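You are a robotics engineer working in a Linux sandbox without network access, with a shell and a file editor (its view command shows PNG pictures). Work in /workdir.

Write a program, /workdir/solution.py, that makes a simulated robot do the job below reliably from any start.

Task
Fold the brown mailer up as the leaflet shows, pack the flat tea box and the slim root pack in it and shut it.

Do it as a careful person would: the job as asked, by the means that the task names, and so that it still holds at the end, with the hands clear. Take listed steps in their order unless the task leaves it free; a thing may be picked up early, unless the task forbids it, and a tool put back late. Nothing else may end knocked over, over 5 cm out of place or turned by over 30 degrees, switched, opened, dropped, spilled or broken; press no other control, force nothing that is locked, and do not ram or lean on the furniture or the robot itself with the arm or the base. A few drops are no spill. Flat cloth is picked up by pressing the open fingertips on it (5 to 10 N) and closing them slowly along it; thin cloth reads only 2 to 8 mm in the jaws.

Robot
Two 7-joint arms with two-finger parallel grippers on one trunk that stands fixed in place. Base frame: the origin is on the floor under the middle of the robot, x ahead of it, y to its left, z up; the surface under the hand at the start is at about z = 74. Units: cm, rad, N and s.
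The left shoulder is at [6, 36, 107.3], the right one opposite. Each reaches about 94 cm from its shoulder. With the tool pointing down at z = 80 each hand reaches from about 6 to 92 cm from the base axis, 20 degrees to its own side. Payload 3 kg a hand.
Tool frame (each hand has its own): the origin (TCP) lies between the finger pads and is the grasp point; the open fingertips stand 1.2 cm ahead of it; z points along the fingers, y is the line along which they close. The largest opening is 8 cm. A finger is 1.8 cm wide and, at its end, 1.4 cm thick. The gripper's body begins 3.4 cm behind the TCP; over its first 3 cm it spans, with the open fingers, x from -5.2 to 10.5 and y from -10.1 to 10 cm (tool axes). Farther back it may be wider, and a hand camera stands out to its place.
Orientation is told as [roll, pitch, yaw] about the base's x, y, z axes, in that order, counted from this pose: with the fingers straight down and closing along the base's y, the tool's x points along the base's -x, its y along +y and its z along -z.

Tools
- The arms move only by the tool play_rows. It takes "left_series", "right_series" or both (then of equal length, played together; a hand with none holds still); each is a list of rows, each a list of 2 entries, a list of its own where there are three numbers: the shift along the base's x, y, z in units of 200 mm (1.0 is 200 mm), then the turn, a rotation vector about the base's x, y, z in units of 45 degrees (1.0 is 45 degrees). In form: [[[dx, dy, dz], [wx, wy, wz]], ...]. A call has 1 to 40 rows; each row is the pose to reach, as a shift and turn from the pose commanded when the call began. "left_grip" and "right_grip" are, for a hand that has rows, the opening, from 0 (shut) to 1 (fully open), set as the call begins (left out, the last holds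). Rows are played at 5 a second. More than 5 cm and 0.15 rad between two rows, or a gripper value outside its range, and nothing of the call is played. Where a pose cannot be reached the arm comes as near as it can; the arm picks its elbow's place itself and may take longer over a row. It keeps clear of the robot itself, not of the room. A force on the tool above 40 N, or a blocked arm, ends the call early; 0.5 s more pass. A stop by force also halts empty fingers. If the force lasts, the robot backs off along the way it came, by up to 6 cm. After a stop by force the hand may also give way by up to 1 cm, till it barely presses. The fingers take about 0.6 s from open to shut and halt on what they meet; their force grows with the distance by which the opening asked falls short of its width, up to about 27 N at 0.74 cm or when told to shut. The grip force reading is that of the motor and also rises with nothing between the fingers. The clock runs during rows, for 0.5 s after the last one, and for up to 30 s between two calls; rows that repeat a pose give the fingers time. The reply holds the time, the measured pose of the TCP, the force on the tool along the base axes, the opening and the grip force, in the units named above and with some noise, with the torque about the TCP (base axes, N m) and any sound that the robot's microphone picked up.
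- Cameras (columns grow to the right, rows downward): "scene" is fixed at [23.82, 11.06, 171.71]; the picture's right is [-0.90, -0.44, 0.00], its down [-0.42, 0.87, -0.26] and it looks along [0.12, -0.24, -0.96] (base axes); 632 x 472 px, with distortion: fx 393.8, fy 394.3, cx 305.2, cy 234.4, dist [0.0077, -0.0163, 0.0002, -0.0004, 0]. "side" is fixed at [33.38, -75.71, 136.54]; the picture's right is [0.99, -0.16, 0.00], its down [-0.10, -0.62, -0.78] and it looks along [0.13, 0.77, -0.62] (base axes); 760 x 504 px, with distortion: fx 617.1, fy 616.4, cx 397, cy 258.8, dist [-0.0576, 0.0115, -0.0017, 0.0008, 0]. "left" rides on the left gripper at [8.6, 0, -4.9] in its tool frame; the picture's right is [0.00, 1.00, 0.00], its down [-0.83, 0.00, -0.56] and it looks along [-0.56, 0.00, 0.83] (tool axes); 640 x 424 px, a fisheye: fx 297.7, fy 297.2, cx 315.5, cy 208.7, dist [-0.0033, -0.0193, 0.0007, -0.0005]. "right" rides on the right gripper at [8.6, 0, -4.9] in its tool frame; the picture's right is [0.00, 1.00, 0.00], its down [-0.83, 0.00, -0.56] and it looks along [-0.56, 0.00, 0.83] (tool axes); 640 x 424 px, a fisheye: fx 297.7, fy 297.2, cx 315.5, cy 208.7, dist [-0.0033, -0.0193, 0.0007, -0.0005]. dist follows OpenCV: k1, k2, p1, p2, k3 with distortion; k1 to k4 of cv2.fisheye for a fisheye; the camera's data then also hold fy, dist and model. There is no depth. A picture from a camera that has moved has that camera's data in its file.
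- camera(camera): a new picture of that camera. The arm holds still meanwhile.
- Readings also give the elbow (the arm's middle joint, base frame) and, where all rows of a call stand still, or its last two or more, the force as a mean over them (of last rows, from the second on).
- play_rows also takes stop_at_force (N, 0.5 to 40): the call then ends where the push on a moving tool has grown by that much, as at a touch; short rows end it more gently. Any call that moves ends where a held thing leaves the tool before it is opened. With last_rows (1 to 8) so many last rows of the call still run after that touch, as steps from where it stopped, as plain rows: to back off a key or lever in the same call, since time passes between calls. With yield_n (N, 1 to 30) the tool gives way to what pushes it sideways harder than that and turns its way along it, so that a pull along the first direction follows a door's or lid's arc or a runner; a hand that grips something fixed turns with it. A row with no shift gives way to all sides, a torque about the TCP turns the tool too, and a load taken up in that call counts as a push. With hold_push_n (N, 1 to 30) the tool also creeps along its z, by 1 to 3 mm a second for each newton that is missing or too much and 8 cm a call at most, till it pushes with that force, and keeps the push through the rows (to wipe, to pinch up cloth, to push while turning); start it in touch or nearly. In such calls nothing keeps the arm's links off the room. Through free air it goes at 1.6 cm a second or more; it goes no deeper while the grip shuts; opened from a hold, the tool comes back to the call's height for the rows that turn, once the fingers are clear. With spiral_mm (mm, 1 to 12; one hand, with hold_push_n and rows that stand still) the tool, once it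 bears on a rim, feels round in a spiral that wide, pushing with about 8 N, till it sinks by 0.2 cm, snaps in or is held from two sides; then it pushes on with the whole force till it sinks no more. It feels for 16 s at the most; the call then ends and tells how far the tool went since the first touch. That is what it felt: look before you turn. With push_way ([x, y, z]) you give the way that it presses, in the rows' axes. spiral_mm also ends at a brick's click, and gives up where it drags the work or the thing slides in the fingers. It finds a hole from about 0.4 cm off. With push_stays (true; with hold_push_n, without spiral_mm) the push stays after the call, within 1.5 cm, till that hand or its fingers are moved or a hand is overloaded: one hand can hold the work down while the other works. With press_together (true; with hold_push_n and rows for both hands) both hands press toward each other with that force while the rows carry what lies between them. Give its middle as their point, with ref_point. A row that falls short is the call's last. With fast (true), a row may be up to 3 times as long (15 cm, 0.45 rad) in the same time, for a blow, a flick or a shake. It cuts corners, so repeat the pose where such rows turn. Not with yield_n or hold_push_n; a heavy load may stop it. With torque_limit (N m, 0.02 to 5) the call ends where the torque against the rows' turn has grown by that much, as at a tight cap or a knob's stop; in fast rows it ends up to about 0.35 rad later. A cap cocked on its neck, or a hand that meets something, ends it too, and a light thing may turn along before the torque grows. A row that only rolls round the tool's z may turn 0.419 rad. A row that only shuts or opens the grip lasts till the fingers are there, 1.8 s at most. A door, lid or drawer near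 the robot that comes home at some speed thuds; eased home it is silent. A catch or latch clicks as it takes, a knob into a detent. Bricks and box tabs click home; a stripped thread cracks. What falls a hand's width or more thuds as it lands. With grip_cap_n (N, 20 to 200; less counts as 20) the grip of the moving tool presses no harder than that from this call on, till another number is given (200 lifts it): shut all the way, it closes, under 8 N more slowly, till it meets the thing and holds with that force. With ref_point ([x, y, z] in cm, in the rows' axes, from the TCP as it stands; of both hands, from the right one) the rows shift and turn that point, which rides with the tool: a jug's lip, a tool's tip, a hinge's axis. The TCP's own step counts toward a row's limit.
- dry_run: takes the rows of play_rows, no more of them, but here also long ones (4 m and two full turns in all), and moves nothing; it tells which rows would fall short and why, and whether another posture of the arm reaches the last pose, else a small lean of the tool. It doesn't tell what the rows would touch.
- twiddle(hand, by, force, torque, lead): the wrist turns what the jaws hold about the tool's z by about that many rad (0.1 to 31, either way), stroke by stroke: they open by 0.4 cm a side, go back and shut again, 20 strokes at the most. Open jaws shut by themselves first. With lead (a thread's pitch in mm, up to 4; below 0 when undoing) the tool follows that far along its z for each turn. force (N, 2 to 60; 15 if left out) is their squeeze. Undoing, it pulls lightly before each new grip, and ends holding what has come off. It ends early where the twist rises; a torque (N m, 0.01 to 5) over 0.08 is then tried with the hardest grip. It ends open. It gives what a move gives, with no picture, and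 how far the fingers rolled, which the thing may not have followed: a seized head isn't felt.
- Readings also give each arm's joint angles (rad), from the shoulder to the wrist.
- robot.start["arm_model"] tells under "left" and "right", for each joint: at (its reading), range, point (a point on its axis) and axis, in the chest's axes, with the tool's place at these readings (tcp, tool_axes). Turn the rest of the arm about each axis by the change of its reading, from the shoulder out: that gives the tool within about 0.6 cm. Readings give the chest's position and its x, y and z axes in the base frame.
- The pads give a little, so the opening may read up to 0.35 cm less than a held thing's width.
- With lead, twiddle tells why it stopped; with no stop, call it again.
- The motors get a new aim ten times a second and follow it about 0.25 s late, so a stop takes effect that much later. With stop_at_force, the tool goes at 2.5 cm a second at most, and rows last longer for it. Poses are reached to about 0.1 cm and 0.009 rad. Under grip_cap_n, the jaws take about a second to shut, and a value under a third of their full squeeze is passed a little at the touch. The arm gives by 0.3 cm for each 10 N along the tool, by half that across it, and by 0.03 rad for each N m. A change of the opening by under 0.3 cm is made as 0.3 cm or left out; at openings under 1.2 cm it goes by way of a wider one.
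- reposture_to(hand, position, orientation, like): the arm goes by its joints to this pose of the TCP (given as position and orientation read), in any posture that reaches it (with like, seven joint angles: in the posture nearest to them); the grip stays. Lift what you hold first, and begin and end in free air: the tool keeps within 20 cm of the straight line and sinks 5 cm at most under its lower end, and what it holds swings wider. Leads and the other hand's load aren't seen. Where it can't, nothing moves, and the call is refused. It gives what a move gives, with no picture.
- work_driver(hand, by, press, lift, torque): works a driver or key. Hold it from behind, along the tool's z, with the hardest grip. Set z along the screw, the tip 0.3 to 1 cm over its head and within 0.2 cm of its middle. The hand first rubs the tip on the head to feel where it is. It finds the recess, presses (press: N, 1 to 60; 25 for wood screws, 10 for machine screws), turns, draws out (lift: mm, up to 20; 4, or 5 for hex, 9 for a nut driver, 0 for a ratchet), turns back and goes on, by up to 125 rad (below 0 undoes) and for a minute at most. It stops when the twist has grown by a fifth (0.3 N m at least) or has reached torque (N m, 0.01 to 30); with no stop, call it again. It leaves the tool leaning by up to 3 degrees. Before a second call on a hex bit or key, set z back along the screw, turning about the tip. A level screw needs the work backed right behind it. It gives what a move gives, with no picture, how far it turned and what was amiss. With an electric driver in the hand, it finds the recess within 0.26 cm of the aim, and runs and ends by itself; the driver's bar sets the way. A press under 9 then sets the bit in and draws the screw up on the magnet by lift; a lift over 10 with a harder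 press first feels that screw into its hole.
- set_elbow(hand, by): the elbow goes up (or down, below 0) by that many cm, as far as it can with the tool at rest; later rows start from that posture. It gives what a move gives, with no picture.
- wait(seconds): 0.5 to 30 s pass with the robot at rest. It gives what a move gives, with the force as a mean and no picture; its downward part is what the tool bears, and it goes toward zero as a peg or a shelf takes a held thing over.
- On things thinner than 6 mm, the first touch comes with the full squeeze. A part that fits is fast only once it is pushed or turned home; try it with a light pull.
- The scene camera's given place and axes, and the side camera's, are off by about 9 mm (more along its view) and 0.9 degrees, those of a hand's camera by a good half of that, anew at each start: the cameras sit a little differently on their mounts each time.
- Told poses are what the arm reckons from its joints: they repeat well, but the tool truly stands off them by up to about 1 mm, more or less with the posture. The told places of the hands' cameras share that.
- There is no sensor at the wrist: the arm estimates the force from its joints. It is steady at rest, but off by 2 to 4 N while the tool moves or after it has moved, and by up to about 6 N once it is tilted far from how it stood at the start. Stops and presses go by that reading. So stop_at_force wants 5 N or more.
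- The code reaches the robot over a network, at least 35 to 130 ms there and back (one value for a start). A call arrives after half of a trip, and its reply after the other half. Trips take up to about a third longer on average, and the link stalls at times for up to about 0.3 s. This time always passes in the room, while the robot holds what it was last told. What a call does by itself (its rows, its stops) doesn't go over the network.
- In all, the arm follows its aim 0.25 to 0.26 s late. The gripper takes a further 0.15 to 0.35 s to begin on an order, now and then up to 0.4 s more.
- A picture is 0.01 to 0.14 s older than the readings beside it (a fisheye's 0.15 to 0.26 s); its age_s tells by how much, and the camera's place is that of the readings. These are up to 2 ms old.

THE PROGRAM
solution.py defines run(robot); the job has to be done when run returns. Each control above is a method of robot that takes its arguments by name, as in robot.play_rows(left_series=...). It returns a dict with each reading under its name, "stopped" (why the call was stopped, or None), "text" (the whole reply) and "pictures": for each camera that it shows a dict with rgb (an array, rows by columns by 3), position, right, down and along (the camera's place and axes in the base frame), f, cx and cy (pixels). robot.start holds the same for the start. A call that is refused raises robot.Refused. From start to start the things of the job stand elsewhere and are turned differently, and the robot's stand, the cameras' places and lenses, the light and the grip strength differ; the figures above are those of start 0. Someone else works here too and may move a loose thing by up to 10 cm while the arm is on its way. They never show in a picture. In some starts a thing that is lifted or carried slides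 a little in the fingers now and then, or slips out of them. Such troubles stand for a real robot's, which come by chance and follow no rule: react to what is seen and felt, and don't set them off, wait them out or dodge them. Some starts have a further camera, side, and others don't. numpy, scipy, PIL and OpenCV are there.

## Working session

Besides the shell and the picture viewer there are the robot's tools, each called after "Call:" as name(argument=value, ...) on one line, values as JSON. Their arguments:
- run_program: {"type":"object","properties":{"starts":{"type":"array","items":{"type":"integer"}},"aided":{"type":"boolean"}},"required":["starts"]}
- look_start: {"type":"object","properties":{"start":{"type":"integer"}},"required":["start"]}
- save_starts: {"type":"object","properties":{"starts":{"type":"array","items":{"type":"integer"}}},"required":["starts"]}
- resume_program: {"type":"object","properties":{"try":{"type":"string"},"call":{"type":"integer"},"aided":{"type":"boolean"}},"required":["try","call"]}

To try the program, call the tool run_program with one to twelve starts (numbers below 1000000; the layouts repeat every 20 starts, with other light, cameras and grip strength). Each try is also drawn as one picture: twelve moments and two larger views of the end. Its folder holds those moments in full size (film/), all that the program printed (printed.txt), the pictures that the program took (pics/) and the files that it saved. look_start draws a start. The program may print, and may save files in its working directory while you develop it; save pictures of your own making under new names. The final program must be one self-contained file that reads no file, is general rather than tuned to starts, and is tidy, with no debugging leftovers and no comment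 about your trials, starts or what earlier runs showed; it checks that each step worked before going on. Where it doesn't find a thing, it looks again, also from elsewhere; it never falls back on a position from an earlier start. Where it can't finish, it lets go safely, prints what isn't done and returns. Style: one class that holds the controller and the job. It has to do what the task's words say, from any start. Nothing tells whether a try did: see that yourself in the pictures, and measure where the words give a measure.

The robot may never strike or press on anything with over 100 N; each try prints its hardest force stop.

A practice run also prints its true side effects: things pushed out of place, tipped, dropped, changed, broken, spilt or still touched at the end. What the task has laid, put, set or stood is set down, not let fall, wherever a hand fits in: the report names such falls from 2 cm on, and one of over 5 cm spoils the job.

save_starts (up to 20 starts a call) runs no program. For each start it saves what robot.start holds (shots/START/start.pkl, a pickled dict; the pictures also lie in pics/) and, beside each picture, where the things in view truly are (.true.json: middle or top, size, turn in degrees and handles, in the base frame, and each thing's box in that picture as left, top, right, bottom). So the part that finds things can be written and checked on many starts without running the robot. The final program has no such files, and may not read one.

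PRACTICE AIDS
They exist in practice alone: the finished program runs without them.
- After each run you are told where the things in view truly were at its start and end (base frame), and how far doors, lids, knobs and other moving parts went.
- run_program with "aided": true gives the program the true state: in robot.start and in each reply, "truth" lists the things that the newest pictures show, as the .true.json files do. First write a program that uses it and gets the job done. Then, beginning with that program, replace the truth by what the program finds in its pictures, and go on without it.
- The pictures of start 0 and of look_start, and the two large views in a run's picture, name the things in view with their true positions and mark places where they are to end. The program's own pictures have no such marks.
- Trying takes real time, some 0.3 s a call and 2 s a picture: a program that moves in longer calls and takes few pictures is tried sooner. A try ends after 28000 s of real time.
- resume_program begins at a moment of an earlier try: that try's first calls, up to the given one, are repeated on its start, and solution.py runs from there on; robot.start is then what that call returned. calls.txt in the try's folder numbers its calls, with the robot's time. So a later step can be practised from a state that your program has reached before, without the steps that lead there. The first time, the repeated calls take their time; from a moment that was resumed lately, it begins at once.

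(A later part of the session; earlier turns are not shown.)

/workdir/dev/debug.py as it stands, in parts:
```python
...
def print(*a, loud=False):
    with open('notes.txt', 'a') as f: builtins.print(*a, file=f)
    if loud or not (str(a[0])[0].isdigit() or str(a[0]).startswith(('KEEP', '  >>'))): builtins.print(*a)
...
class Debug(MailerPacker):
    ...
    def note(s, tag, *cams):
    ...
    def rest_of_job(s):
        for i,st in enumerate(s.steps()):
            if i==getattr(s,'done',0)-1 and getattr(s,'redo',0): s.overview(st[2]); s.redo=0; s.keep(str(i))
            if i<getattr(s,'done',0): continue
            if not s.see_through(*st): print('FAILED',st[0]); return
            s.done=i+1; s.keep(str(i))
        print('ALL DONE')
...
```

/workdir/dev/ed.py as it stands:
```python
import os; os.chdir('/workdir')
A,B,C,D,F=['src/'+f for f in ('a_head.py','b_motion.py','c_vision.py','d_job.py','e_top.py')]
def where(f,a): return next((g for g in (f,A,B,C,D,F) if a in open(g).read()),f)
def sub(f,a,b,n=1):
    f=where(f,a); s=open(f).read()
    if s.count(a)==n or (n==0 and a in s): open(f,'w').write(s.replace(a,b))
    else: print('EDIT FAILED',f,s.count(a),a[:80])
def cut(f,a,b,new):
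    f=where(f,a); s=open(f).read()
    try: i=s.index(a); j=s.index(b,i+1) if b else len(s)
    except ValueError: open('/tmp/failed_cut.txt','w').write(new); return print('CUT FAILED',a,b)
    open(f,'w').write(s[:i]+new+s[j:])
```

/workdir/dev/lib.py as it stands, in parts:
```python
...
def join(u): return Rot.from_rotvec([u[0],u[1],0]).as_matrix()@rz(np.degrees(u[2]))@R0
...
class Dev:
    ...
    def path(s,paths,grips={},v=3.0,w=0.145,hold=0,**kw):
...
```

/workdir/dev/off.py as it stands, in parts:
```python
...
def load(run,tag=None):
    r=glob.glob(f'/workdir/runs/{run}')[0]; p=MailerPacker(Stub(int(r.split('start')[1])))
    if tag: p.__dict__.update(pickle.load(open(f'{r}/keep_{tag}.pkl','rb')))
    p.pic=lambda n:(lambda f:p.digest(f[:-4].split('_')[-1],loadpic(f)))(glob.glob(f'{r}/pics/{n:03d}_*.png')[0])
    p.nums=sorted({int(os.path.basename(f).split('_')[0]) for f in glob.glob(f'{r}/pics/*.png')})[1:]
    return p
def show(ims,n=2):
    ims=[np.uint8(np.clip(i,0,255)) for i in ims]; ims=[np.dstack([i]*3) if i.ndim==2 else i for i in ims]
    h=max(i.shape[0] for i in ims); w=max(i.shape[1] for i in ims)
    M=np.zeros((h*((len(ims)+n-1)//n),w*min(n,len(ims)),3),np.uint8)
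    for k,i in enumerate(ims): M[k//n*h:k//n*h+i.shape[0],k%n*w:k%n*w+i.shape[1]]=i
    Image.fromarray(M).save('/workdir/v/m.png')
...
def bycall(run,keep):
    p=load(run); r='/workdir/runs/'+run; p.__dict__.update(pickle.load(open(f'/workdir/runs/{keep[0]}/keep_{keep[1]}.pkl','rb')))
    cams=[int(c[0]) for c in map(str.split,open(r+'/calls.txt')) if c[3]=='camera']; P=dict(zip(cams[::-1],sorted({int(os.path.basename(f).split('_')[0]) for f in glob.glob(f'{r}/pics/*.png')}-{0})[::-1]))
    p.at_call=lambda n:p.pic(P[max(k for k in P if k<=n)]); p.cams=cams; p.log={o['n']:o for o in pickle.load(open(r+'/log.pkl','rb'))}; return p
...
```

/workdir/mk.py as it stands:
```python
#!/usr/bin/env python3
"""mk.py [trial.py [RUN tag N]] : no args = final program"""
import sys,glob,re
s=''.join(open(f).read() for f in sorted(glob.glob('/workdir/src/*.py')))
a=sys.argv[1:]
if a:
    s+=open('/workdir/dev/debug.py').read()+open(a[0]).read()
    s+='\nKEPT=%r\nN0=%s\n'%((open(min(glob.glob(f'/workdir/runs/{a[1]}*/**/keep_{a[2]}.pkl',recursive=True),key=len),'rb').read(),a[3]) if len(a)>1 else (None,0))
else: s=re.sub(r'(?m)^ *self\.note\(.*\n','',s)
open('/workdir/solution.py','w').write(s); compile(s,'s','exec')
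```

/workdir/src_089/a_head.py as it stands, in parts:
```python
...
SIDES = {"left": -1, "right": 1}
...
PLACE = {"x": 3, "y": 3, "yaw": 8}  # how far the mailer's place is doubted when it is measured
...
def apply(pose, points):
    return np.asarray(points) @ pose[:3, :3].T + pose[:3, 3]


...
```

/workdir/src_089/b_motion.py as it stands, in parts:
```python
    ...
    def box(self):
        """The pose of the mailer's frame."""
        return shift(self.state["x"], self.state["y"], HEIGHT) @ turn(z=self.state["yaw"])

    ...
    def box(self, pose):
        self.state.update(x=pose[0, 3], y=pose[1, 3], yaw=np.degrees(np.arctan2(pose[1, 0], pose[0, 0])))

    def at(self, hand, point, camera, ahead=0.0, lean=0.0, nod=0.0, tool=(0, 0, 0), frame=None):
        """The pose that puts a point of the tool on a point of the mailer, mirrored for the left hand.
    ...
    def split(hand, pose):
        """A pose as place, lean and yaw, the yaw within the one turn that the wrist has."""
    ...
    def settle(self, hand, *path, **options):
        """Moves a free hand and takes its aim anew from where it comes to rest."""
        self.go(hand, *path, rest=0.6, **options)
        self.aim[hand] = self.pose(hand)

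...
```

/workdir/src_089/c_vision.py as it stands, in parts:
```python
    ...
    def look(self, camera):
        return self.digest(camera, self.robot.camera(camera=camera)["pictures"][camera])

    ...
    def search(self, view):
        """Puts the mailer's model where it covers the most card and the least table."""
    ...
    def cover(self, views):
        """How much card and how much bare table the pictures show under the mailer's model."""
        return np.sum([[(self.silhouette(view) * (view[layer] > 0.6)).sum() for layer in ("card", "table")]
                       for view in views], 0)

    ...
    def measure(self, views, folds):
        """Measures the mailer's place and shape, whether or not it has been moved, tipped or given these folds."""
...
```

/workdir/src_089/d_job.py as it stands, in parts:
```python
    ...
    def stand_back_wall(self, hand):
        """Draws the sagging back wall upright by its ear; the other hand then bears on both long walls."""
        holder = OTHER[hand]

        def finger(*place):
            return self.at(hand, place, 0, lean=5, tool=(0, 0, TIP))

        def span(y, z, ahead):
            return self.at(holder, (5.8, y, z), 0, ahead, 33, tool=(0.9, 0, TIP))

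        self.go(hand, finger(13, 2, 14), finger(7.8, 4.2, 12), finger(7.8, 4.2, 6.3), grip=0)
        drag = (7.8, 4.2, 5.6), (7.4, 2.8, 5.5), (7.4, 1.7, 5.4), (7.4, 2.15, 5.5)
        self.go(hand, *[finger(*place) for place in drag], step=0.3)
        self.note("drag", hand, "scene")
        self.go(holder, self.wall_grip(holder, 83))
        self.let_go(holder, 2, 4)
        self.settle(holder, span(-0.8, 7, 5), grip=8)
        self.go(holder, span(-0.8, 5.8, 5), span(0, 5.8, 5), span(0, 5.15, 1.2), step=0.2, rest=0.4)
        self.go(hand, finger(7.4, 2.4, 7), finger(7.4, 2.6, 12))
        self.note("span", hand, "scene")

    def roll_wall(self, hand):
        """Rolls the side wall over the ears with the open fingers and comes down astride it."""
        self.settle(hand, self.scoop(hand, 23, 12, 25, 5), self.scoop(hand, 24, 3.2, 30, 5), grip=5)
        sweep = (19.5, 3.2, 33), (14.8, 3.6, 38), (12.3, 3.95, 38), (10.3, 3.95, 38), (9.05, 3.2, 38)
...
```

View /workdir/v/m.png

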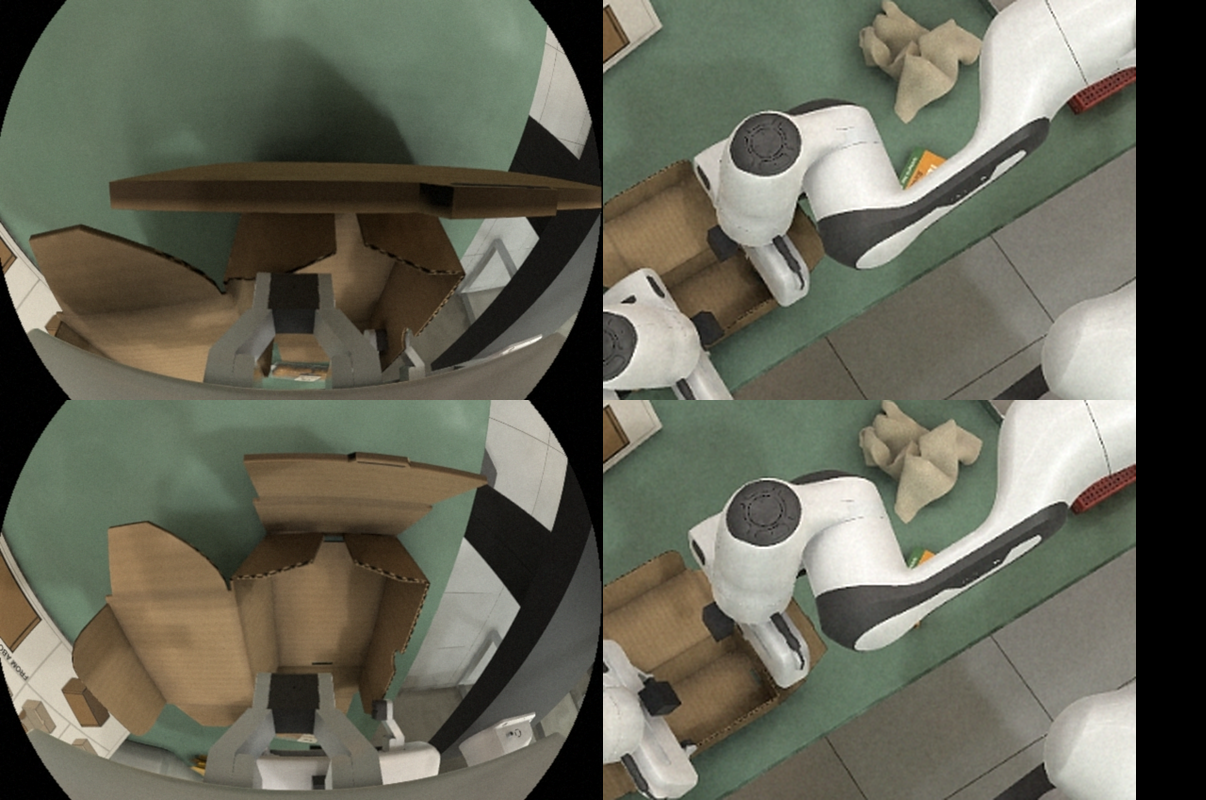

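```bash
cd /workdir && cat > dev/sp.py <<'E'
exec(open('/workdir/dev/off.py').read())
from multiprocessing import Pool
cv2.setNumThreads(1)
def one(r):
    run=os.path.basename(r); p=bycall(run,(run,2)); p.state.setdefault('tipped',0.); q=load(run,'3'); h,o=p.near,p.far
    N={l.split()[1]:int(l.split()[0]) for l in list(open(r+'/notes.txt'))[::-1] if l[0].isdigit() and l.split()[1] in ('drag','span','ear')}
    p.state.update({k:q.state[k] for k in PLACE},front=88); c=[k for k in p.cams if k<N['ear']][-2:]
    p.measure([p.at_call(k) for k in c],{}); B=p.box.copy(); I=np.linalg.inv(B)
    p.state.update({f'{h} front ear':82,f'{h} back ear':82,f'{h} outer':48,f'{h} inner':10})
    out=run[:3]+'_'+run[9:].ljust(2)+f' y{p.state["y"]*SIDES[h]:3.0f}'
    s0=dict(p.state)
    for V in ([p.at_call(N['span']-1)],[p.at_call(N['span']-1),p.at_call(N['span'])]):
        p.state=dict(s0); p.measure(V,{'back':86,'lid':-80,f'{h} outer':48,f'{h} inner':10,f'{h} front ear':82,f'{h} back ear':82}); out+=' | f%.0f b%.0f l%.0f dy%.2f'%(p.state['front'],p.state['back'],p.state['lid'],(I@p.box)[1,3])
    n=N['drag']; out+=' | dragF '+' '.join('%.0f'%p.log[k][h+'_contact_force'][2] for k in range(n-3,n+7) if k in p.log)
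    out+=' hold y%.2f z%.2f'%tuple(apply(I,p.log[N['span']-2][o+'_position'])[1:])
    return out
print('\n'.join(Pool(2).map(one,sorted(glob.glob('/workdir/runs/08[25679]_*')))))
E
python3 dev/sp.py; python3 - <<'E'
exec(open('/workdir/dev/off.py').read())
ims=[]
for run in ('089_start42','086_start31','089_start52','082_start2'):
    p=bycall(run,(run,2)); n=[int(l.split()[0]) for l in open(f'/workdir/runs/{run}/notes.txt') if ' span ' in l][0]
    ims.append(cv2.resize(np.array(p.at_call(n-1)['rgb'])[160:410,160:500],None,fx=2.2,fy=2.2,interpolation=cv2.INTER_CUBIC))
show(ims,2)
E
```

```text
082_0  y -2 | f88 b87 l-79 dy0.06 | f88 b87 l-79 dy0.06 | dragF 1 1 1 1 4 2 2 -1 hold y-0.06 z7.31
082_2  y -7 | f88 b86 l-79 dy-0.08 | f87 b86 l-79 dy-0.06 | dragF 1 2 3 3 3 2 2 1 hold y-0.04 z7.34
082_5  y -3 | f88 b86 l-82 dy0.04 | f89 b86 l-82 dy0.02 | dragF 1 3 3 3 4 4 3 0 hold y0.06 z7.34
082_8  y -0 | f88 b86 l-80 dy0.05 | f88 b86 l-80 dy0.04 | dragF 2 2 3 3 3 3 3 2 hold y0.00 z7.33
085_4  y -8 | f88 b86 l-81 dy-0.08 | f88 b86 l-81 dy-0.06 | dragF 0 1 1 1 1 1 1 -0 hold y-0.03 z7.36
086_26 y -2 | f87 b86 l-82 dy0.07 | f87 b86 l-81 dy0.04 | dragF 1 2 2 2 3 3 3 -0 hold y0.07 z7.46
086_29 y  1 | f87 b87 l-83 dy0.13 | f87 b87 l-83 dy0.10 | dragF 2 6 6 6 6 4 4 1 hold y-0.04 z7.28
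086_30 y -8 | f88 b86 l-80 dy-0.02 | f88 b85 l-80 dy-0.05 | dragF 1 3 2 3 4 3 3 -0 hold y-0.05 z7.42
086_31 y -8 | f87 b82 l-69 dy-0.04 | f87 b82 l-69 dy-0.02 | dragF 0 2 2 2 1 2 2 1 hold y-0.09 z7.25
086_33 y -2 | f88 b83 l-72 dy-0.10 | f89 b82 l-72 dy-0.14 | dragF -0 1 2 2 5 2 2 -1 hold y-0.01 z7.32
086_37 y  2 | f87 b85 l-75 dy-0.10 | f87 b85 l-75 dy-0.09 | dragF -0 1 1 2 2 3 2 -1 hold y-0.06 z7.34
087_23 y-11 | f87 b88 l-81 dy-0.10 | f87 b88 l-82 dy-0.08 | dragF 0 2 3 3 3 3 3 0 hold y-0.00 z7.31
087_27 y -0 | f88 b86 l-80 dy0.02 | f88 b86 l-80 dy0.03 | dragF 2 2 2 2 2 3 2 0 hold y0.01 z7.36
087_32 y -1 | f87 b85 l-77 dy-0.02 | f87 b85 l-77 dy-0.03 | dragF 0 2 2 3 3 4 3 0 hold y0.02 z7.30
087_34 y  0 | f88 b86 l-80 dy-0.10 | f88 b85 l-80 dy-0.11 | dragF -1 2 2 3 2 3 3 -3 hold y0.06 z7.36
087_35 y -1 | f87 b86 l-78 dy0.06 | f87 b86 l-78 dy0.04 | dragF 0 3 3 3 4 3 3 0 hold y0.07 z7.33
087_36 y -2 | f89 b88 l-83 dy0.02 | f89 b88 l-83 dy0.01 | dragF 1 2 2 2 2 2 2 -1 hold y0.01 z7.41
087_38 y -1 | f88 b88 l-83 dy0.19 | f88 b87 l-83 dy0.14 | dragF 0 3 2 2 2 2 2 -1 hold y-0.01 z7.35
087_39 y -3 | f88 b85 l-79 dy-0.05 | f87 b85 l-80 dy-0.03 | dragF 1 2 2 2 3 4 3 -0 hold y0.07 z7.31
089_42 y -8 | f86 b74 l-70 dy0.02 | f86 b74 l-69 dy0.01 | dragF 1 0 1 1 3 4 3 -0 hold y-0.12 z7.22
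089_46 y -1 | f87 b85 l-77 dy0.08 | f88 b85 l-77 dy0.06 | dragF 1 1 1 1 4 4 3 -0 hold y0.00 z7.31
089_52 y -1 | f89 b88 l-84 dy0.03 | f89 b88 l-84 dy0.01 | dragF 1 1 2 2 2 2 2 -1 hold y0.04 z7.34
089_54 y-12 | f88 b87 l-79 dy-0.12 | f87 b87 l-79 dy-0.07 | dragF 1 2 2 2 2 2 1 -1 hold y-0.02 z7.35
089_58 y -1 | f88 b84 l-79 dy-0.02 | f89 b85 l-79 dy-0.03 | dragF -0 0 0 1 -0 2 2 0 hold y0.02 z7.34
089_63 y-11 | f88 b88 l-84 dy-0.02 | f89 b87 l-84 dy-0.03 | dragF 2 3 4 4 3 5 4 1 hold y0.00 z7.37
```

View /workdir/v/m.png

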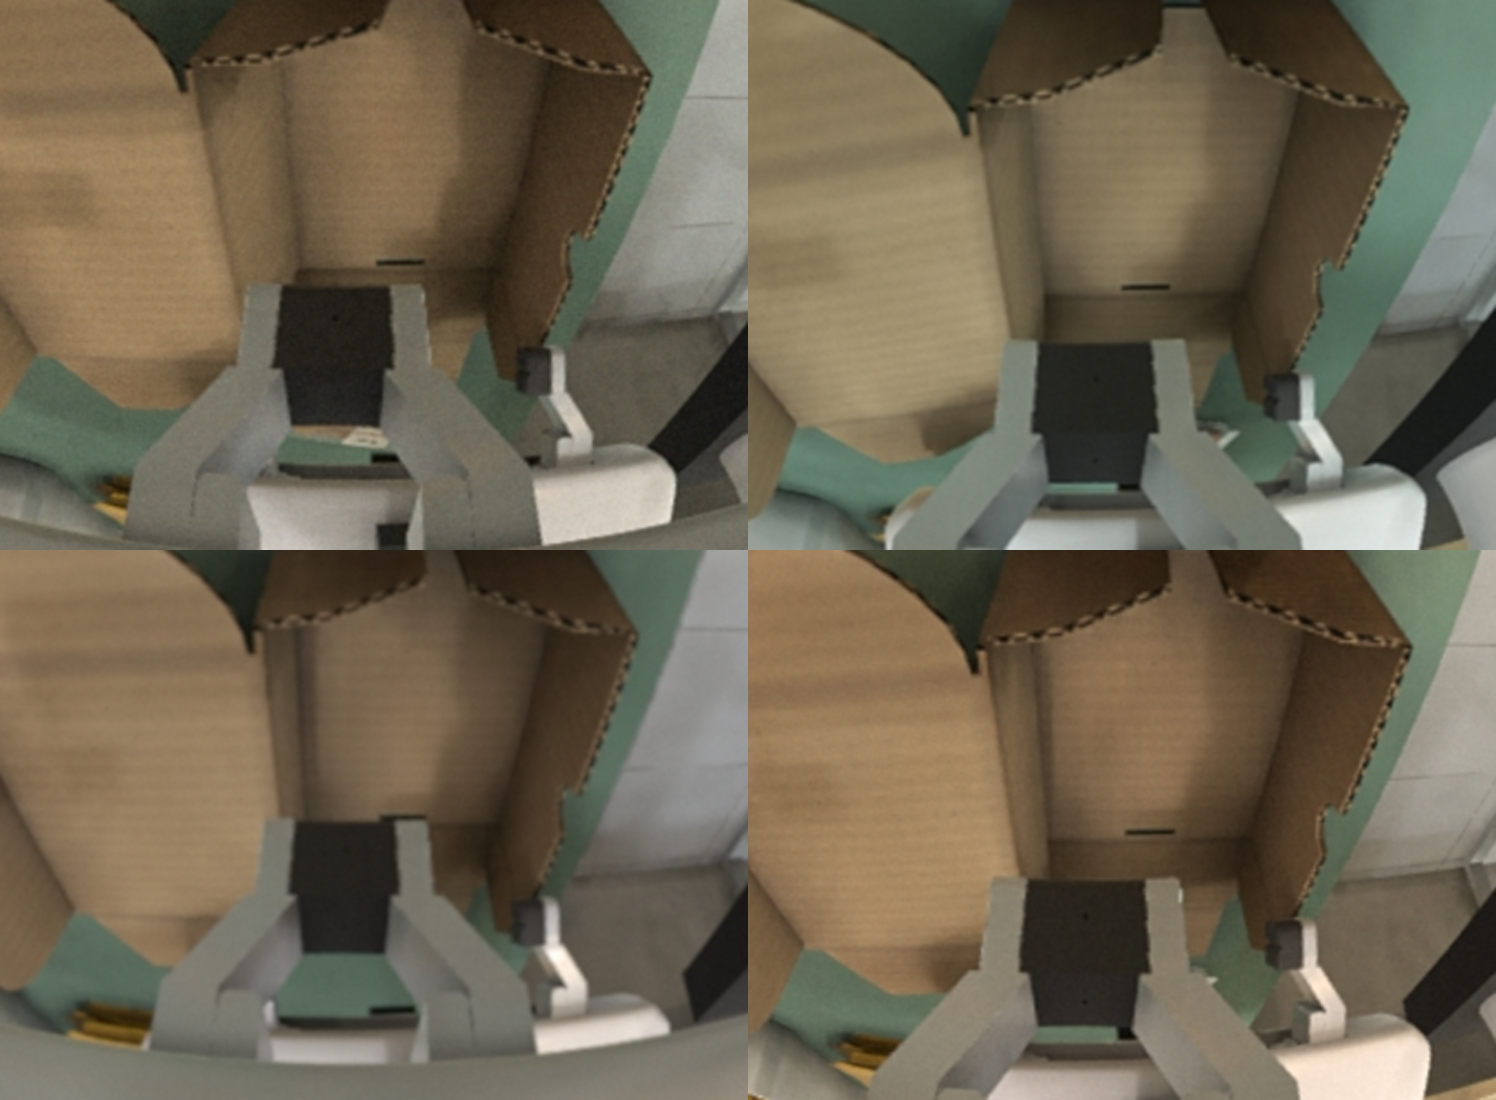

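```bash
cd /workdir && cat > dev/sp2.py <<'E'
exec(open('/workdir/dev/off.py').read())
from multiprocessing import Pool
cv2.setNumThreads(1)
def one(r):
    run=os.path.basename(r); p=bycall(run,(run,2)); p.state.setdefault('tipped',0.); q=load(run,'3'); h,o=p.near,p.far
    L={l.split()[1]:l for l in list(open(r+'/notes.txt'))[::-1] if l[0].isdigit()}; N={k:int(l.split()[0]) for k,l in L.items()}
    p.state.update({k:q.state[k] for k in PLACE},front=88); c=[k for k in p.cams if k<N['ear']][-2:]
    p.measure([p.at_call(k) for k in c],{}); I=np.linalg.inv(p.box)
    p.state.update({f'{h} front ear':82,f'{h} back ear':82}); V=[p.at_call(N['span']-1)]
    t=time.time(); p.measure(V,{'back':86,'lid':-80,f'{h} outer':48,f'{h} inner':10}); t=time.time()-t
    e=np.array(eval(re.search(r'e(\(.*?\))',L['span'])[1])); d=I@p.box; d=np.array([d[0,3],d[1,3],np.degrees(d[1,0])])
    return [*e,*(e-d),p.state['back'],p.state[f'{h} outer'],np.divide(*p.cover(V)[::-1]),t]
R=np.array(Pool(2).map(one,sorted(glob.glob('/workdir/runs/08[25679]_*'))))
for f in (np.mean,np.std,np.min,np.max): print(f.__name__,f(R,0))
E
python3 dev/sp2.py
```

```text
mean [-0.01 -0.01 -0.05 -0.02 -0.01 -0.1  85.52 47.17  0.    0.12]
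std [0.12 0.06 0.44 0.09 0.08 0.35 2.79 0.58 0.   0.01]
min [-0.15 -0.15 -1.1  -0.21 -0.14 -0.63 73.94 45.54  0.    0.1 ]
max [ 0.26  0.14  0.8   0.25  0.15  0.69 87.98 47.85  0.    0.14]
```

```bash
cd /workdir && cat > /tmp/e.py <<'E'
exec(open('/workdir/dev/ed.py').read())
sub(D,"(7.4, 1.7, 5.4), (7.4, 2.15, 5.5)","(7.4, 1.7, 5.38), (7.4, 2.15, 5.43)")
sub(D,"self.settle(holder, span(-0.8, 7, 5), grip=8)","self.settle(holder, span(-0.7, 7, 5), grip=8)")
sub(D,"span(-0.8, 5.8, 5), span(0, 5.8, 5), span(0, 5.15, 1.2)","span(-0.7, 5.8, 5), span(0.13, 5.8, 5), span(0.13, 5.15, 1.2)")
sub(D,'''        self.note("span", hand, "scene")
''','''        self.note("span", hand, "scene")
        self.measure([self.look(hand)], {"back": 86, "lid": -80, f"{hand} outer": 48, f"{hand} inner": 10})
        if self.state["back"] < 80:
            raise RuntimeError("the back wall does not stay up")
''')
E
python3 /tmp/e.py; cat > dev/t9.py <<'E'
def trial(d):
    d.tries=3; at=d.at; sb=d.stand_back_wall; spoil=[True]
    def at2(hand,point,camera,ahead=0.,lean=0.,*a,**k):
        if spoil[0] and lean==33 and point[1]>0: point=(point[0],-0.55,point[2])
        return at(hand,point,camera,ahead,lean,*a,**k)
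    def sb2(h):
        try: sb(h)
        finally: spoil[0]=False
    d.at=at2; d.stand_back_wall=sb2
    d.rest_of_job()
E
./mk.py dev/t9.py
```

```text
(no output)
```

Call:
run_program(starts=[42,71,48], aided=true)

```text
start 42: the program ran to its end; ended at 834 s after 469 calls; force stops 0; side effects: none; picture: runs/090_start42/film.png
truly, at the start (base frame, cm): brown mailer middle [48.1, -16.5, 74.1], turned -141.0 degrees; flat tea box middle [44.0, -39.9, 74.8], turned 117.0 degrees; brown mailer inside top [48.3, -16.8, 74.3], turned -141.0 degrees; slim root pack middle [48.6, 15.6, 74.8], turned 154.0 degrees; brown mailer left front ear middle [50.8, -4.8, 74.1], turned to -0.0 degrees (shut 90.0, open 0.0); brown mailer left wall top middle [58.8, -7.7, 74.1], turned to -0.0 degrees (shut 90.0, open 0.0); brown mailer left inner wall middle [61.2, -5.7, 74.1], turned to -0.0 degrees (shut 90.0, open 0.0); brown mailer front wall middle [43.4, -10.7, 74.1], turned to 0.0 degrees (shut 90.0, open 0.0); brown mailer left outer wall middle [56.4, -9.7, 74.1], turned to -0.0 degrees (shut 90.0, open 0.0); brown mailer right lid wing middle [50.7, -33.5, 74.1], turned to 0.0 degrees (shut 90.0, open 0.0); brown mailer right back ear middle [45.4, -28.2, 74.1], turned to 0.0 degrees (shut 90.0, open 0.0); brown mailer lid middle [57.5, -28.0, 74.1], turned to -0.0 degrees (shut 90.0, open 0.0); brown mailer tuck flap middle [61.9, -33.3, 74.1], turned to -0.0 degrees (shut 90.0, open 0.0); brown mailer back wall middle [52.8, -22.3, 74.1], turned to -0.0 degrees (shut 90.0, open 0.0); muslin middle [59.8, -51.7, 75.8], its own corners [[68.9, -53.5, 74.5], [65.2, -46.6, 74.1], [52.2, -44.7, 74.1], [56.1, -61.2, 74.1]], 23% lying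 open; brown mailer right outer wall middle [39.8, -23.2, 74.1], turned to -0.0 degrees (shut 90.0, open 0.0)
truly, at the end (base frame, cm): brown mailer middle [46.1, -0.7, 74.1], turned -94.0 degrees; flat tea box middle [46.1, -0.6, 75.1], turned 87.0 degrees; brown mailer inside top [46.5, -0.8, 74.3], turned -94.0 degrees; slim root pack middle [46.3, -1.1, 76.8], turned 86.0 degrees; folded yellow t-shirt middle [60.6, 48.1, 76.9], turned -92.0 degrees; muslin middle [59.8, -51.7, 75.8], its own corners [[68.9, -53.5, 74.5], [65.2, -46.6, 74.1], [52.2, -44.7, 74.1], [56.1, -61.2, 74.1]], 23% lying open; folded yellow t-shirt middle [62.4, 48.5, 74.9], turned -95.0 degrees; brown mailer right wall top middle [45.6, -8.2, 79.8], turned to 90.6 degrees (shut 90.0, open 0.0); brown mailer left wall top middle [46.6, 6.8, 79.9], turned to 89.4 degrees (shut 90.0, open 0.0); brown mailer right outer wall middle [45.5, -8.6, 77.0], turned to 89.5 degrees (shut 90.0, open 0.0); brown mailer right back ear middle [48.1, -8.4, 76.8], turned to 89.4 degrees (shut 90.0, open 0.0); brown mailer right inner wall middle [45.6, -7.9, 77.1], turned to 88.7 degrees (shut 90.0, open 0.0); brown mailer right lid wing middle [45.8, -7.4, 77.6], turned to 92.1 degrees (shut 90.0, open 0.0); brown mailer right front ear middle [42.9, -8.1, 76.9], turned to 89.4 degrees (shut 90.0, open 0.0); basket middle [45.0, -71.8, 76.5], turned -93.0 degrees; brown mailer left outer wall middle [46.6, 7.1, 77.0], turned to 89.5 degrees (shut 90.0, open 0.0)
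truly, parts that move: brown mailer left front ear turns from 90 (shut) to 0 (open) degrees: -0 at the start, -7.6 to 154.5 on the way, 89.4 at the end; brown mailer left wall top turns from 90 (shut) to 0 (open) degrees: -0 at the start, -3.3 to 99.3 on the way, 89.4 at the end; brown mailer left inner wall turns from 90 (shut) to 0 (open) degrees: -0 at the start, -0 to 107.8 on the way, 89.8 at the end; brown mailer front wall turns from 90 (shut) to 0 (open) degrees: 0 at the start, 0 to 138.4 on the way, 89.2 at the end; brown mailer left outer wall turns from 90 (shut) to 0 (open) degrees: -0 at the start, -0 to 90.5 on the way, 89.5 at the end; brown mailer right lid wing turns from 90 (shut) to 0 (open) degrees: 0 at the start, 0 to 160.9 on the way, 92.1 at the end; brown mailer right back ear turns from 90 (shut) to 0 (open) degrees: 0 at the start, -8.5 to 139.4 on the way, 89.4 at the end; brown mailer lid turns from 90 (shut) to 0 (open) degrees: -0 at the start, -122.8 to 91.5 on the way, 91.5 at the end
lock the right wall: the back wall does not stay up
ALL DONE

start 71: the program ran to its end; ended at 908 s after 514 calls; force stops 2, the hardest at 41 N; side effects: none; picture: runs/090_start71/film.png
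truly, at the start (base frame, cm): brown mailer middle [47.0, -12.2, 74.1], turned -71.0 degrees; flat tea box middle [44.9, -36.4, 74.8], turned -132.0 degrees; brown mailer inside top [47.4, -12.0, 74.3], turned -71.0 degrees; slim root pack middle [45.3, 15.3, 74.8], turned -14.0 degrees; brown mailer right front ear middle [43.2, -23.6, 74.1], turned to -0.0 degrees (shut 90.0, open 0.0); brown mailer right inner wall middle [52.6, -28.2, 74.1], turned to -0.0 degrees (shut 90.0, open 0.0); brown mailer right wall top middle [51.6, -25.3, 74.1], turned to -0.0 degrees (shut 90.0, open 0.0); brown mailer right outer wall middle [50.6, -22.3, 74.1], turned to -0.0 degrees (shut 90.0, open 0.0); brown mailer front wall middle [40.0, -14.6, 74.1], turned to 0.0 degrees (shut 90.0, open 0.0); brown mailer right back ear middle [57.1, -18.7, 74.1], turned to 0.0 degrees (shut 90.0, open 0.0); brown mailer left lid wing middle [58.1, 1.0, 74.1], turned to 0.0 degrees (shut 90.0, open 0.0); brown mailer left back ear middle [50.8, -0.8, 74.1], turned to 0.0 degrees (shut 90.0, open 0.0); muslin middle [58.8, -47.5, 75.8], its own corners [[68.0, -48.8, 74.5], [64.0, -42.1, 74.1], [50.8, -40.9, 74.1], [55.6, -57.2, 74.1]], 23% lying open; brown mailer left inner wall middle [41.4, 3.9, 74.1], turned to -0.0 degrees (shut 90.0, open 0.0); brown mailer left wall top middle [42.5, 0.9, 74.1], turned to -0.0 degrees (shut 90.0, open 0.0); brown mailer back wall middle [54.1, -9.7, 74.1], turned to -0.0 degrees (shut 90.0, open 0.0)
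truly, at the end (base frame, cm): brown mailer middle [46.2, -0.4, 74.1], turned -91.0 degrees; flat tea box middle [46.3, -0.3, 75.1], turned -92.0 degrees; brown mailer inside top [46.6, -0.4, 74.3], turned -91.0 degrees; slim root pack middle [46.6, -0.1, 76.8], turned -91.0 degrees; folded yellow t-shirt middle [54.1, 52.2, 76.9], turned -89.0 degrees; muslin middle [58.8, -47.5, 75.8], its own corners [[68.0, -48.8, 74.5], [64.0, -42.1, 74.1], [50.8, -40.9, 74.1], [55.6, -57.2, 74.1]], 23% lying open; folded yellow t-shirt middle [55.9, 52.7, 74.9], turned -92.0 degrees; basket middle [45.1, -68.4, 76.5], turned -90.0 degrees; brown mailer right wall top middle [46.1, -7.9, 79.9], turned to 89.8 degrees (shut 90.0, open 0.0); brown mailer left wall top middle [46.4, 7.2, 79.9], turned to 90.0 degrees (shut 90.0, open 0.0); brown mailer right outer wall middle [46.1, -8.2, 77.0], turned to 89.5 degrees (shut 90.0, open 0.0); brown mailer left outer wall middle [46.4, 7.5, 77.0], turned to 89.5 degrees (shut 90.0, open 0.0); brown mailer right back ear middle [48.6, -7.9, 76.8], turned to 89.4 degrees (shut 90.0, open 0.0); brown mailer right inner wall middle [46.1, -7.5, 77.1], turned to 89.4 degrees (shut 90.0, open 0.0); brown mailer right front ear middle [43.4, -7.8, 76.9], turned to 89.4 degrees (shut 90.0, open 0.0); brown mailer right lid wing middle [46.2, -7.0, 77.6], turned to 93.1 degrees (shut 90.0, open 0.0)
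truly, parts that move: brown mailer right front ear turns from 90 (shut) to 0 (open) degrees: -0 at the start, -7.1 to 149.6 on the way, 89.4 at the end; brown mailer right inner wall turns from 90 (shut) to 0 (open) degrees: -0 at the start, -0 to 111.4 on the way, 89.4 at the end; brown mailer right wall top turns from 90 (shut) to 0 (open) degrees: -0 at the start, -2.2 to 99.1 on the way, 89.8 at the end; brown mailer right outer wall turns from 90 (shut) to 0 (open) degrees: -0 at the start, -0 to 90.5 on the way, 89.5 at the end; brown mailer front wall turns from 90 (shut) to 0 (open) degrees: 0 at the start, 0 to 138.2 on the way, 89.1 at the end; brown mailer right back ear turns from 90 (shut) to 0 (open) degrees: 0 at the start, -10.2 to 141.3 on the way, 89.4 at the end; brown mailer left lid wing turns from 90 (shut) to 0 (open) degrees: 0 at the start, -1.5 to 160.1 on the way, 92.5 at the end; brown mailer left back ear turns from 90 (shut) to 0 (open) degrees: 0 at the start, -10.2 to 151.5 on the way, 89.4 at the end
stand the front wall up: an arm was held up
stand the front wall up: an arm was held up
lock the right wall: the back wall does not stay up
ALL DONE

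start 48: the program ran to its end; ended at 885 s after 488 calls; force stops 0; side effects: none; picture: runs/090_start48/film.png
truly, at the start (base frame, cm): brown mailer middle [47.6, 3.0, 74.1], turned -130.0 degrees; flat tea box middle [47.0, -27.2, 74.8], turned -134.0 degrees; brown mailer inside top [47.9, 2.8, 74.3], turned -130.0 degrees; slim root pack middle [40.4, 24.7, 74.8], turned -156.0 degrees; brown mailer right lid wing middle [53.4, -13.2, 74.1], turned to 0.0 degrees (shut 90.0, open 0.0); muslin middle [52.4, -44.1, 75.8], its own corners [[61.6, -45.9, 74.5], [57.9, -39.0, 74.1], [44.8, -37.2, 74.1], [48.8, -53.7, 74.1]], 23% lying open; brown mailer tuck flap middle [64.4, -10.9, 74.1], turned to -0.0 degrees (shut 90.0, open 0.0); brown mailer lid middle [59.0, -6.5, 74.1], turned to -0.0 degrees (shut 90.0, open 0.0); brown mailer right back ear middle [47.2, -9.0, 74.1], turned to 0.0 degrees (shut 90.0, open 0.0); brown mailer left front ear middle [48.0, 15.0, 74.1], turned to -0.0 degrees (shut 90.0, open 0.0); brown mailer left inner wall middle [58.4, 16.1, 74.1], turned to -0.0 degrees (shut 90.0, open 0.0); brown mailer left wall top middle [56.4, 13.7, 74.1], turned to -0.0 degrees (shut 90.0, open 0.0); brown mailer left outer wall middle [54.4, 11.2, 74.1], turned to -0.0 degrees (shut 90.0, open 0.0); brown mailer back wall middle [53.4, -1.8, 74.1], turned to -0.0 degrees (shut 90.0, open 0.0); brown mailer front wall middle [41.8, 7.8, 74.1], turned to 0.0 degrees (shut 90.0, open 0.0); brown mailer right inner wall middle [36.7, -10.1, 74.1], turned to -0.0 degrees (shut 90.0, open 0.0)
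truly, at the end (base frame, cm): brown mailer middle [46.4, -0.1, 74.1], turned -92.0 degrees; flat tea box middle [46.4, -0.2, 75.1], turned -92.0 degrees; brown mailer inside top [46.8, -0.2, 74.3], turned -92.0 degrees; slim root pack middle [46.7, -0.4, 76.8], turned -91.0 degrees; muslin middle [52.4, -44.1, 75.8], its own corners [[61.6, -45.9, 74.5], [57.9, -39.0, 74.1], [44.8, -37.2, 74.1], [48.8, -53.7, 74.1]], 23% lying open; folded yellow t-shirt middle [52.6, 55.7, 76.9], turned -92.0 degrees; folded yellow t-shirt middle [54.3, 56.1, 74.9], turned -94.0 degrees; basket middle [37.8, -64.3, 76.5], turned -93.0 degrees; steel platter middle [55.2, -65.3, 75.2], turned -93.0 degrees; brown mailer right wall top middle [46.1, -7.7, 79.9], turned to 90.0 degrees (shut 90.0, open 0.0); brown mailer left wall top middle [46.6, 7.4, 79.9], turned to 90.5 degrees (shut 90.0, open 0.0); brown mailer right outer wall middle [46.1, -8.0, 77.0], turned to 89.5 degrees (shut 90.0, open 0.0); brown mailer left outer wall middle [46.6, 7.7, 77.0], turned to 89.5 degrees (shut 90.0, open 0.0); brown mailer right back ear middle [48.7, -7.7, 76.8], turned to 89.4 degrees (shut 90.0, open 0.0); brown mailer right inner wall middle [46.1, -7.3, 77.1], turned to 89.3 degrees (shut 90.0, open 0.0); brown mailer left front ear middle [44.0, 7.5, 76.9], turned to 89.4 degrees (shut 90.0, open 0.0)
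truly, parts that move: brown mailer right lid wing turns from 90 (shut) to 0 (open) degrees: 0 at the start, -1.5 to 161.7 on the way, 92.7 at the end; brown mailer tuck flap turns from 90 (shut) to 0 (open) degrees: -0 at the start, -0 to 127 on the way, 88 at the end; brown mailer lid turns from 90 (shut) to 0 (open) degrees: -0 at the start, -123.8 to 91.5 on the way, 91.5 at the end; brown mailer right back ear turns from 90 (shut) to 0 (open) degrees: 0 at the start, -9.5 to 155.6 on the way, 89.4 at the end; brown mailer left front ear turns from 90 (shut) to 0 (open) degrees: -0 at the start, -5.7 to 154.6 on the way, 89.4 at the end; brown mailer left inner wall turns from 90 (shut) to 0 (open) degrees: -0 at the start, -0 to 108.8 on the way, 88.8 at the end; brown mailer left wall top turns from 90 (shut) to 0 (open) degrees: -0 at the start, -2.9 to 99 on the way, 90.5 at the end; brown mailer left outer wall turns from 90 (shut) to 0 (open) degrees: -0 at the start, -0 to 90.4 on the way, 89.5 at the end
lock the left wall: the card is not between the fingers
lock the left wall: the back wall does not stay up
ALL DONE
```

```bash
cd /workdir && cp -r src src_090; sed -n '/KEEP 0 /,/KEEP 1 /p' runs/090_start71/notes.txt | cut -c1-190; echo; sed -n '/KEEP 2 /,/ span /p' runs/090_start48/notes.txt | cut -c1-170; for s in 42 71 48; do grep -h -A2 " span " runs/090_start$s/notes.txt | tail -3 | cut -c1-140; done
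```

```text
KEEP 0 29 46.8
32 cage 0.020 e(0.08,-0.08,-0.1)
  >> 34 56.7 ['stopped in row 13 (left hand): the force on the tool passed its limit at 40 N (the readings are from after the stop); the commanded pose is now the me']
stand the front wall up: an arm was held up
35 trouble e(-3.46,-2.66,-1.1)
42 measured 2 0.001 -1 -1 1 0 0 e(0.04,-0.02,0.3)
45 cage 0.031 e(0.04,-0.02,0.3)
  >> 47 75.9 ['stopped in row 10 (left hand): the force on the tool passed its limit at 41 N (the readings are from after the stop); the commanded pose is now the me']
stand the front wall up: an arm was held up
48 trouble e(-1.38,-2.50,-4.7)
56 measured 2 0.001 -1 -1 1 0 0 e(0.07,-0.10,0.6)
59 cage 0.021 e(0.07,-0.10,0.6)
69 measured 2 0.002 3 -0 0 1 0 e(0.10,-0.04,-0.1) f40
74 press -0.65 e(0.10,-0.04,-0.1) f0 Fr(3,-5,21)
79 wedged e(0.01,0.26,0.9) f52 Fl(-0,-7,-2) Fr(2,-0,19)
81 front 28 e(0.01,0.26,0.9) f138 Lfe-7 Rfe-7 Fl(-4,-6,7) Fr(2,1,19)
90 measured 2 0.002 79 -0 1 1 0 e(0.10,-0.05,0.1) f79 Lfe-1 Rfe-1
KEEP 1 90 153.4

KEEP 2 100 211.9
107 measured 2 0.003 88 69 -66 71 0 e(0.07,0.10,0.0) tilt1 f87 b72
110 ear e(-0.03,-0.01,0.0) Lfe155
112 rest e(-0.03,-0.01,0.0) tilt1 Lfe87
115 ear e(0.07,0.10,0.0) tilt1 b74 Lbe140
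117 rest e(-0.03,-0.01,0.0) tilt1 b68 Lbe79
120 tipped e(0.68,-0.07,0.0) tilt16 f72 Ro2
lock the left wall: the card is not between the fingers
124 trouble e(0.47,0.02,0.0) tilt11 f76
132 measured 2 0.002 77 67 -68 71 82 82 2 -1 -2 0 e(0.06,0.03,-0.2)
138 measured 2 0.001 88 64 -67 72 0 e(0.04,0.02,-0.1) tilt1 f87 b67
141 ear e(0.04,0.02,-0.1) tilt1 Lfe154
143 rest e(0.04,0.02,-0.1) tilt1 Lfe91
146 ear e(0.14,0.03,-0.1) tilt1 Lbe137
148 rest e(0.04,0.02,-0.1) tilt1 Lbe80
151 tipped e(0.35,-0.06,-0.1) tilt15 f78 Rp4 Ri3
156 hem e(0.14,0.13,-1.1) tilt2 f86 Lo12 Lp14 Li28 Rp1 Ri1
158 up e(0.23,0.33,-1.1) Lbe89 Lo90 Lp-3 Li2
163 rest e(0.04,0.02,-0.1) tilt1 Lbe80 Lo48 Lp1 Li10
167 drag e(0.04,0.02,-0.1) tilt1 b88 Lbe91
175 span e(0.04,0.02,-0.1) f78 b75 Lbe80 Fr(1,-2,10)
172 span e(-0.17,0.01,0.2) l-86 Rbe84 Fl(-3,-3,14)
173 measured 2 0.002 88 89 -86 70 46 16 0 e(-0.06,0.00,0.2) Fl(-3,-3,14)
176 over e(-0.06,0.00,0.2) Rfe90 Rbe90 Ro90 Rp65 Ri22 Fl(-3,-3,16)
199 span e(-0.00,-0.11,0.3) l-89 Rbe84 Fl(-1,-1,17)
200 measured 2 0.002 89 88 -88 71 48 13 0 e(0.10,-0.02,0.1) Fl(-1,-1,17)
203 over e(0.10,-0.02,0.1) Rfe90 Rbe90 Ro90 Rp67 Ri20 Fl(-1,-1,17)
203 span e(0.11,-0.02,0.2) l-88 Lbe85 Fr(1,-1,17)
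204 measured 2 0.002 87 90 -87 70 48 13 0 e(-0.07,-0.09,-0.2) Fr(1,-1,17)
207 over e(0.03,-0.08,-0.2) Lbe90 Lo90 Lp64 Li22 Fr(0,-1,18)
```

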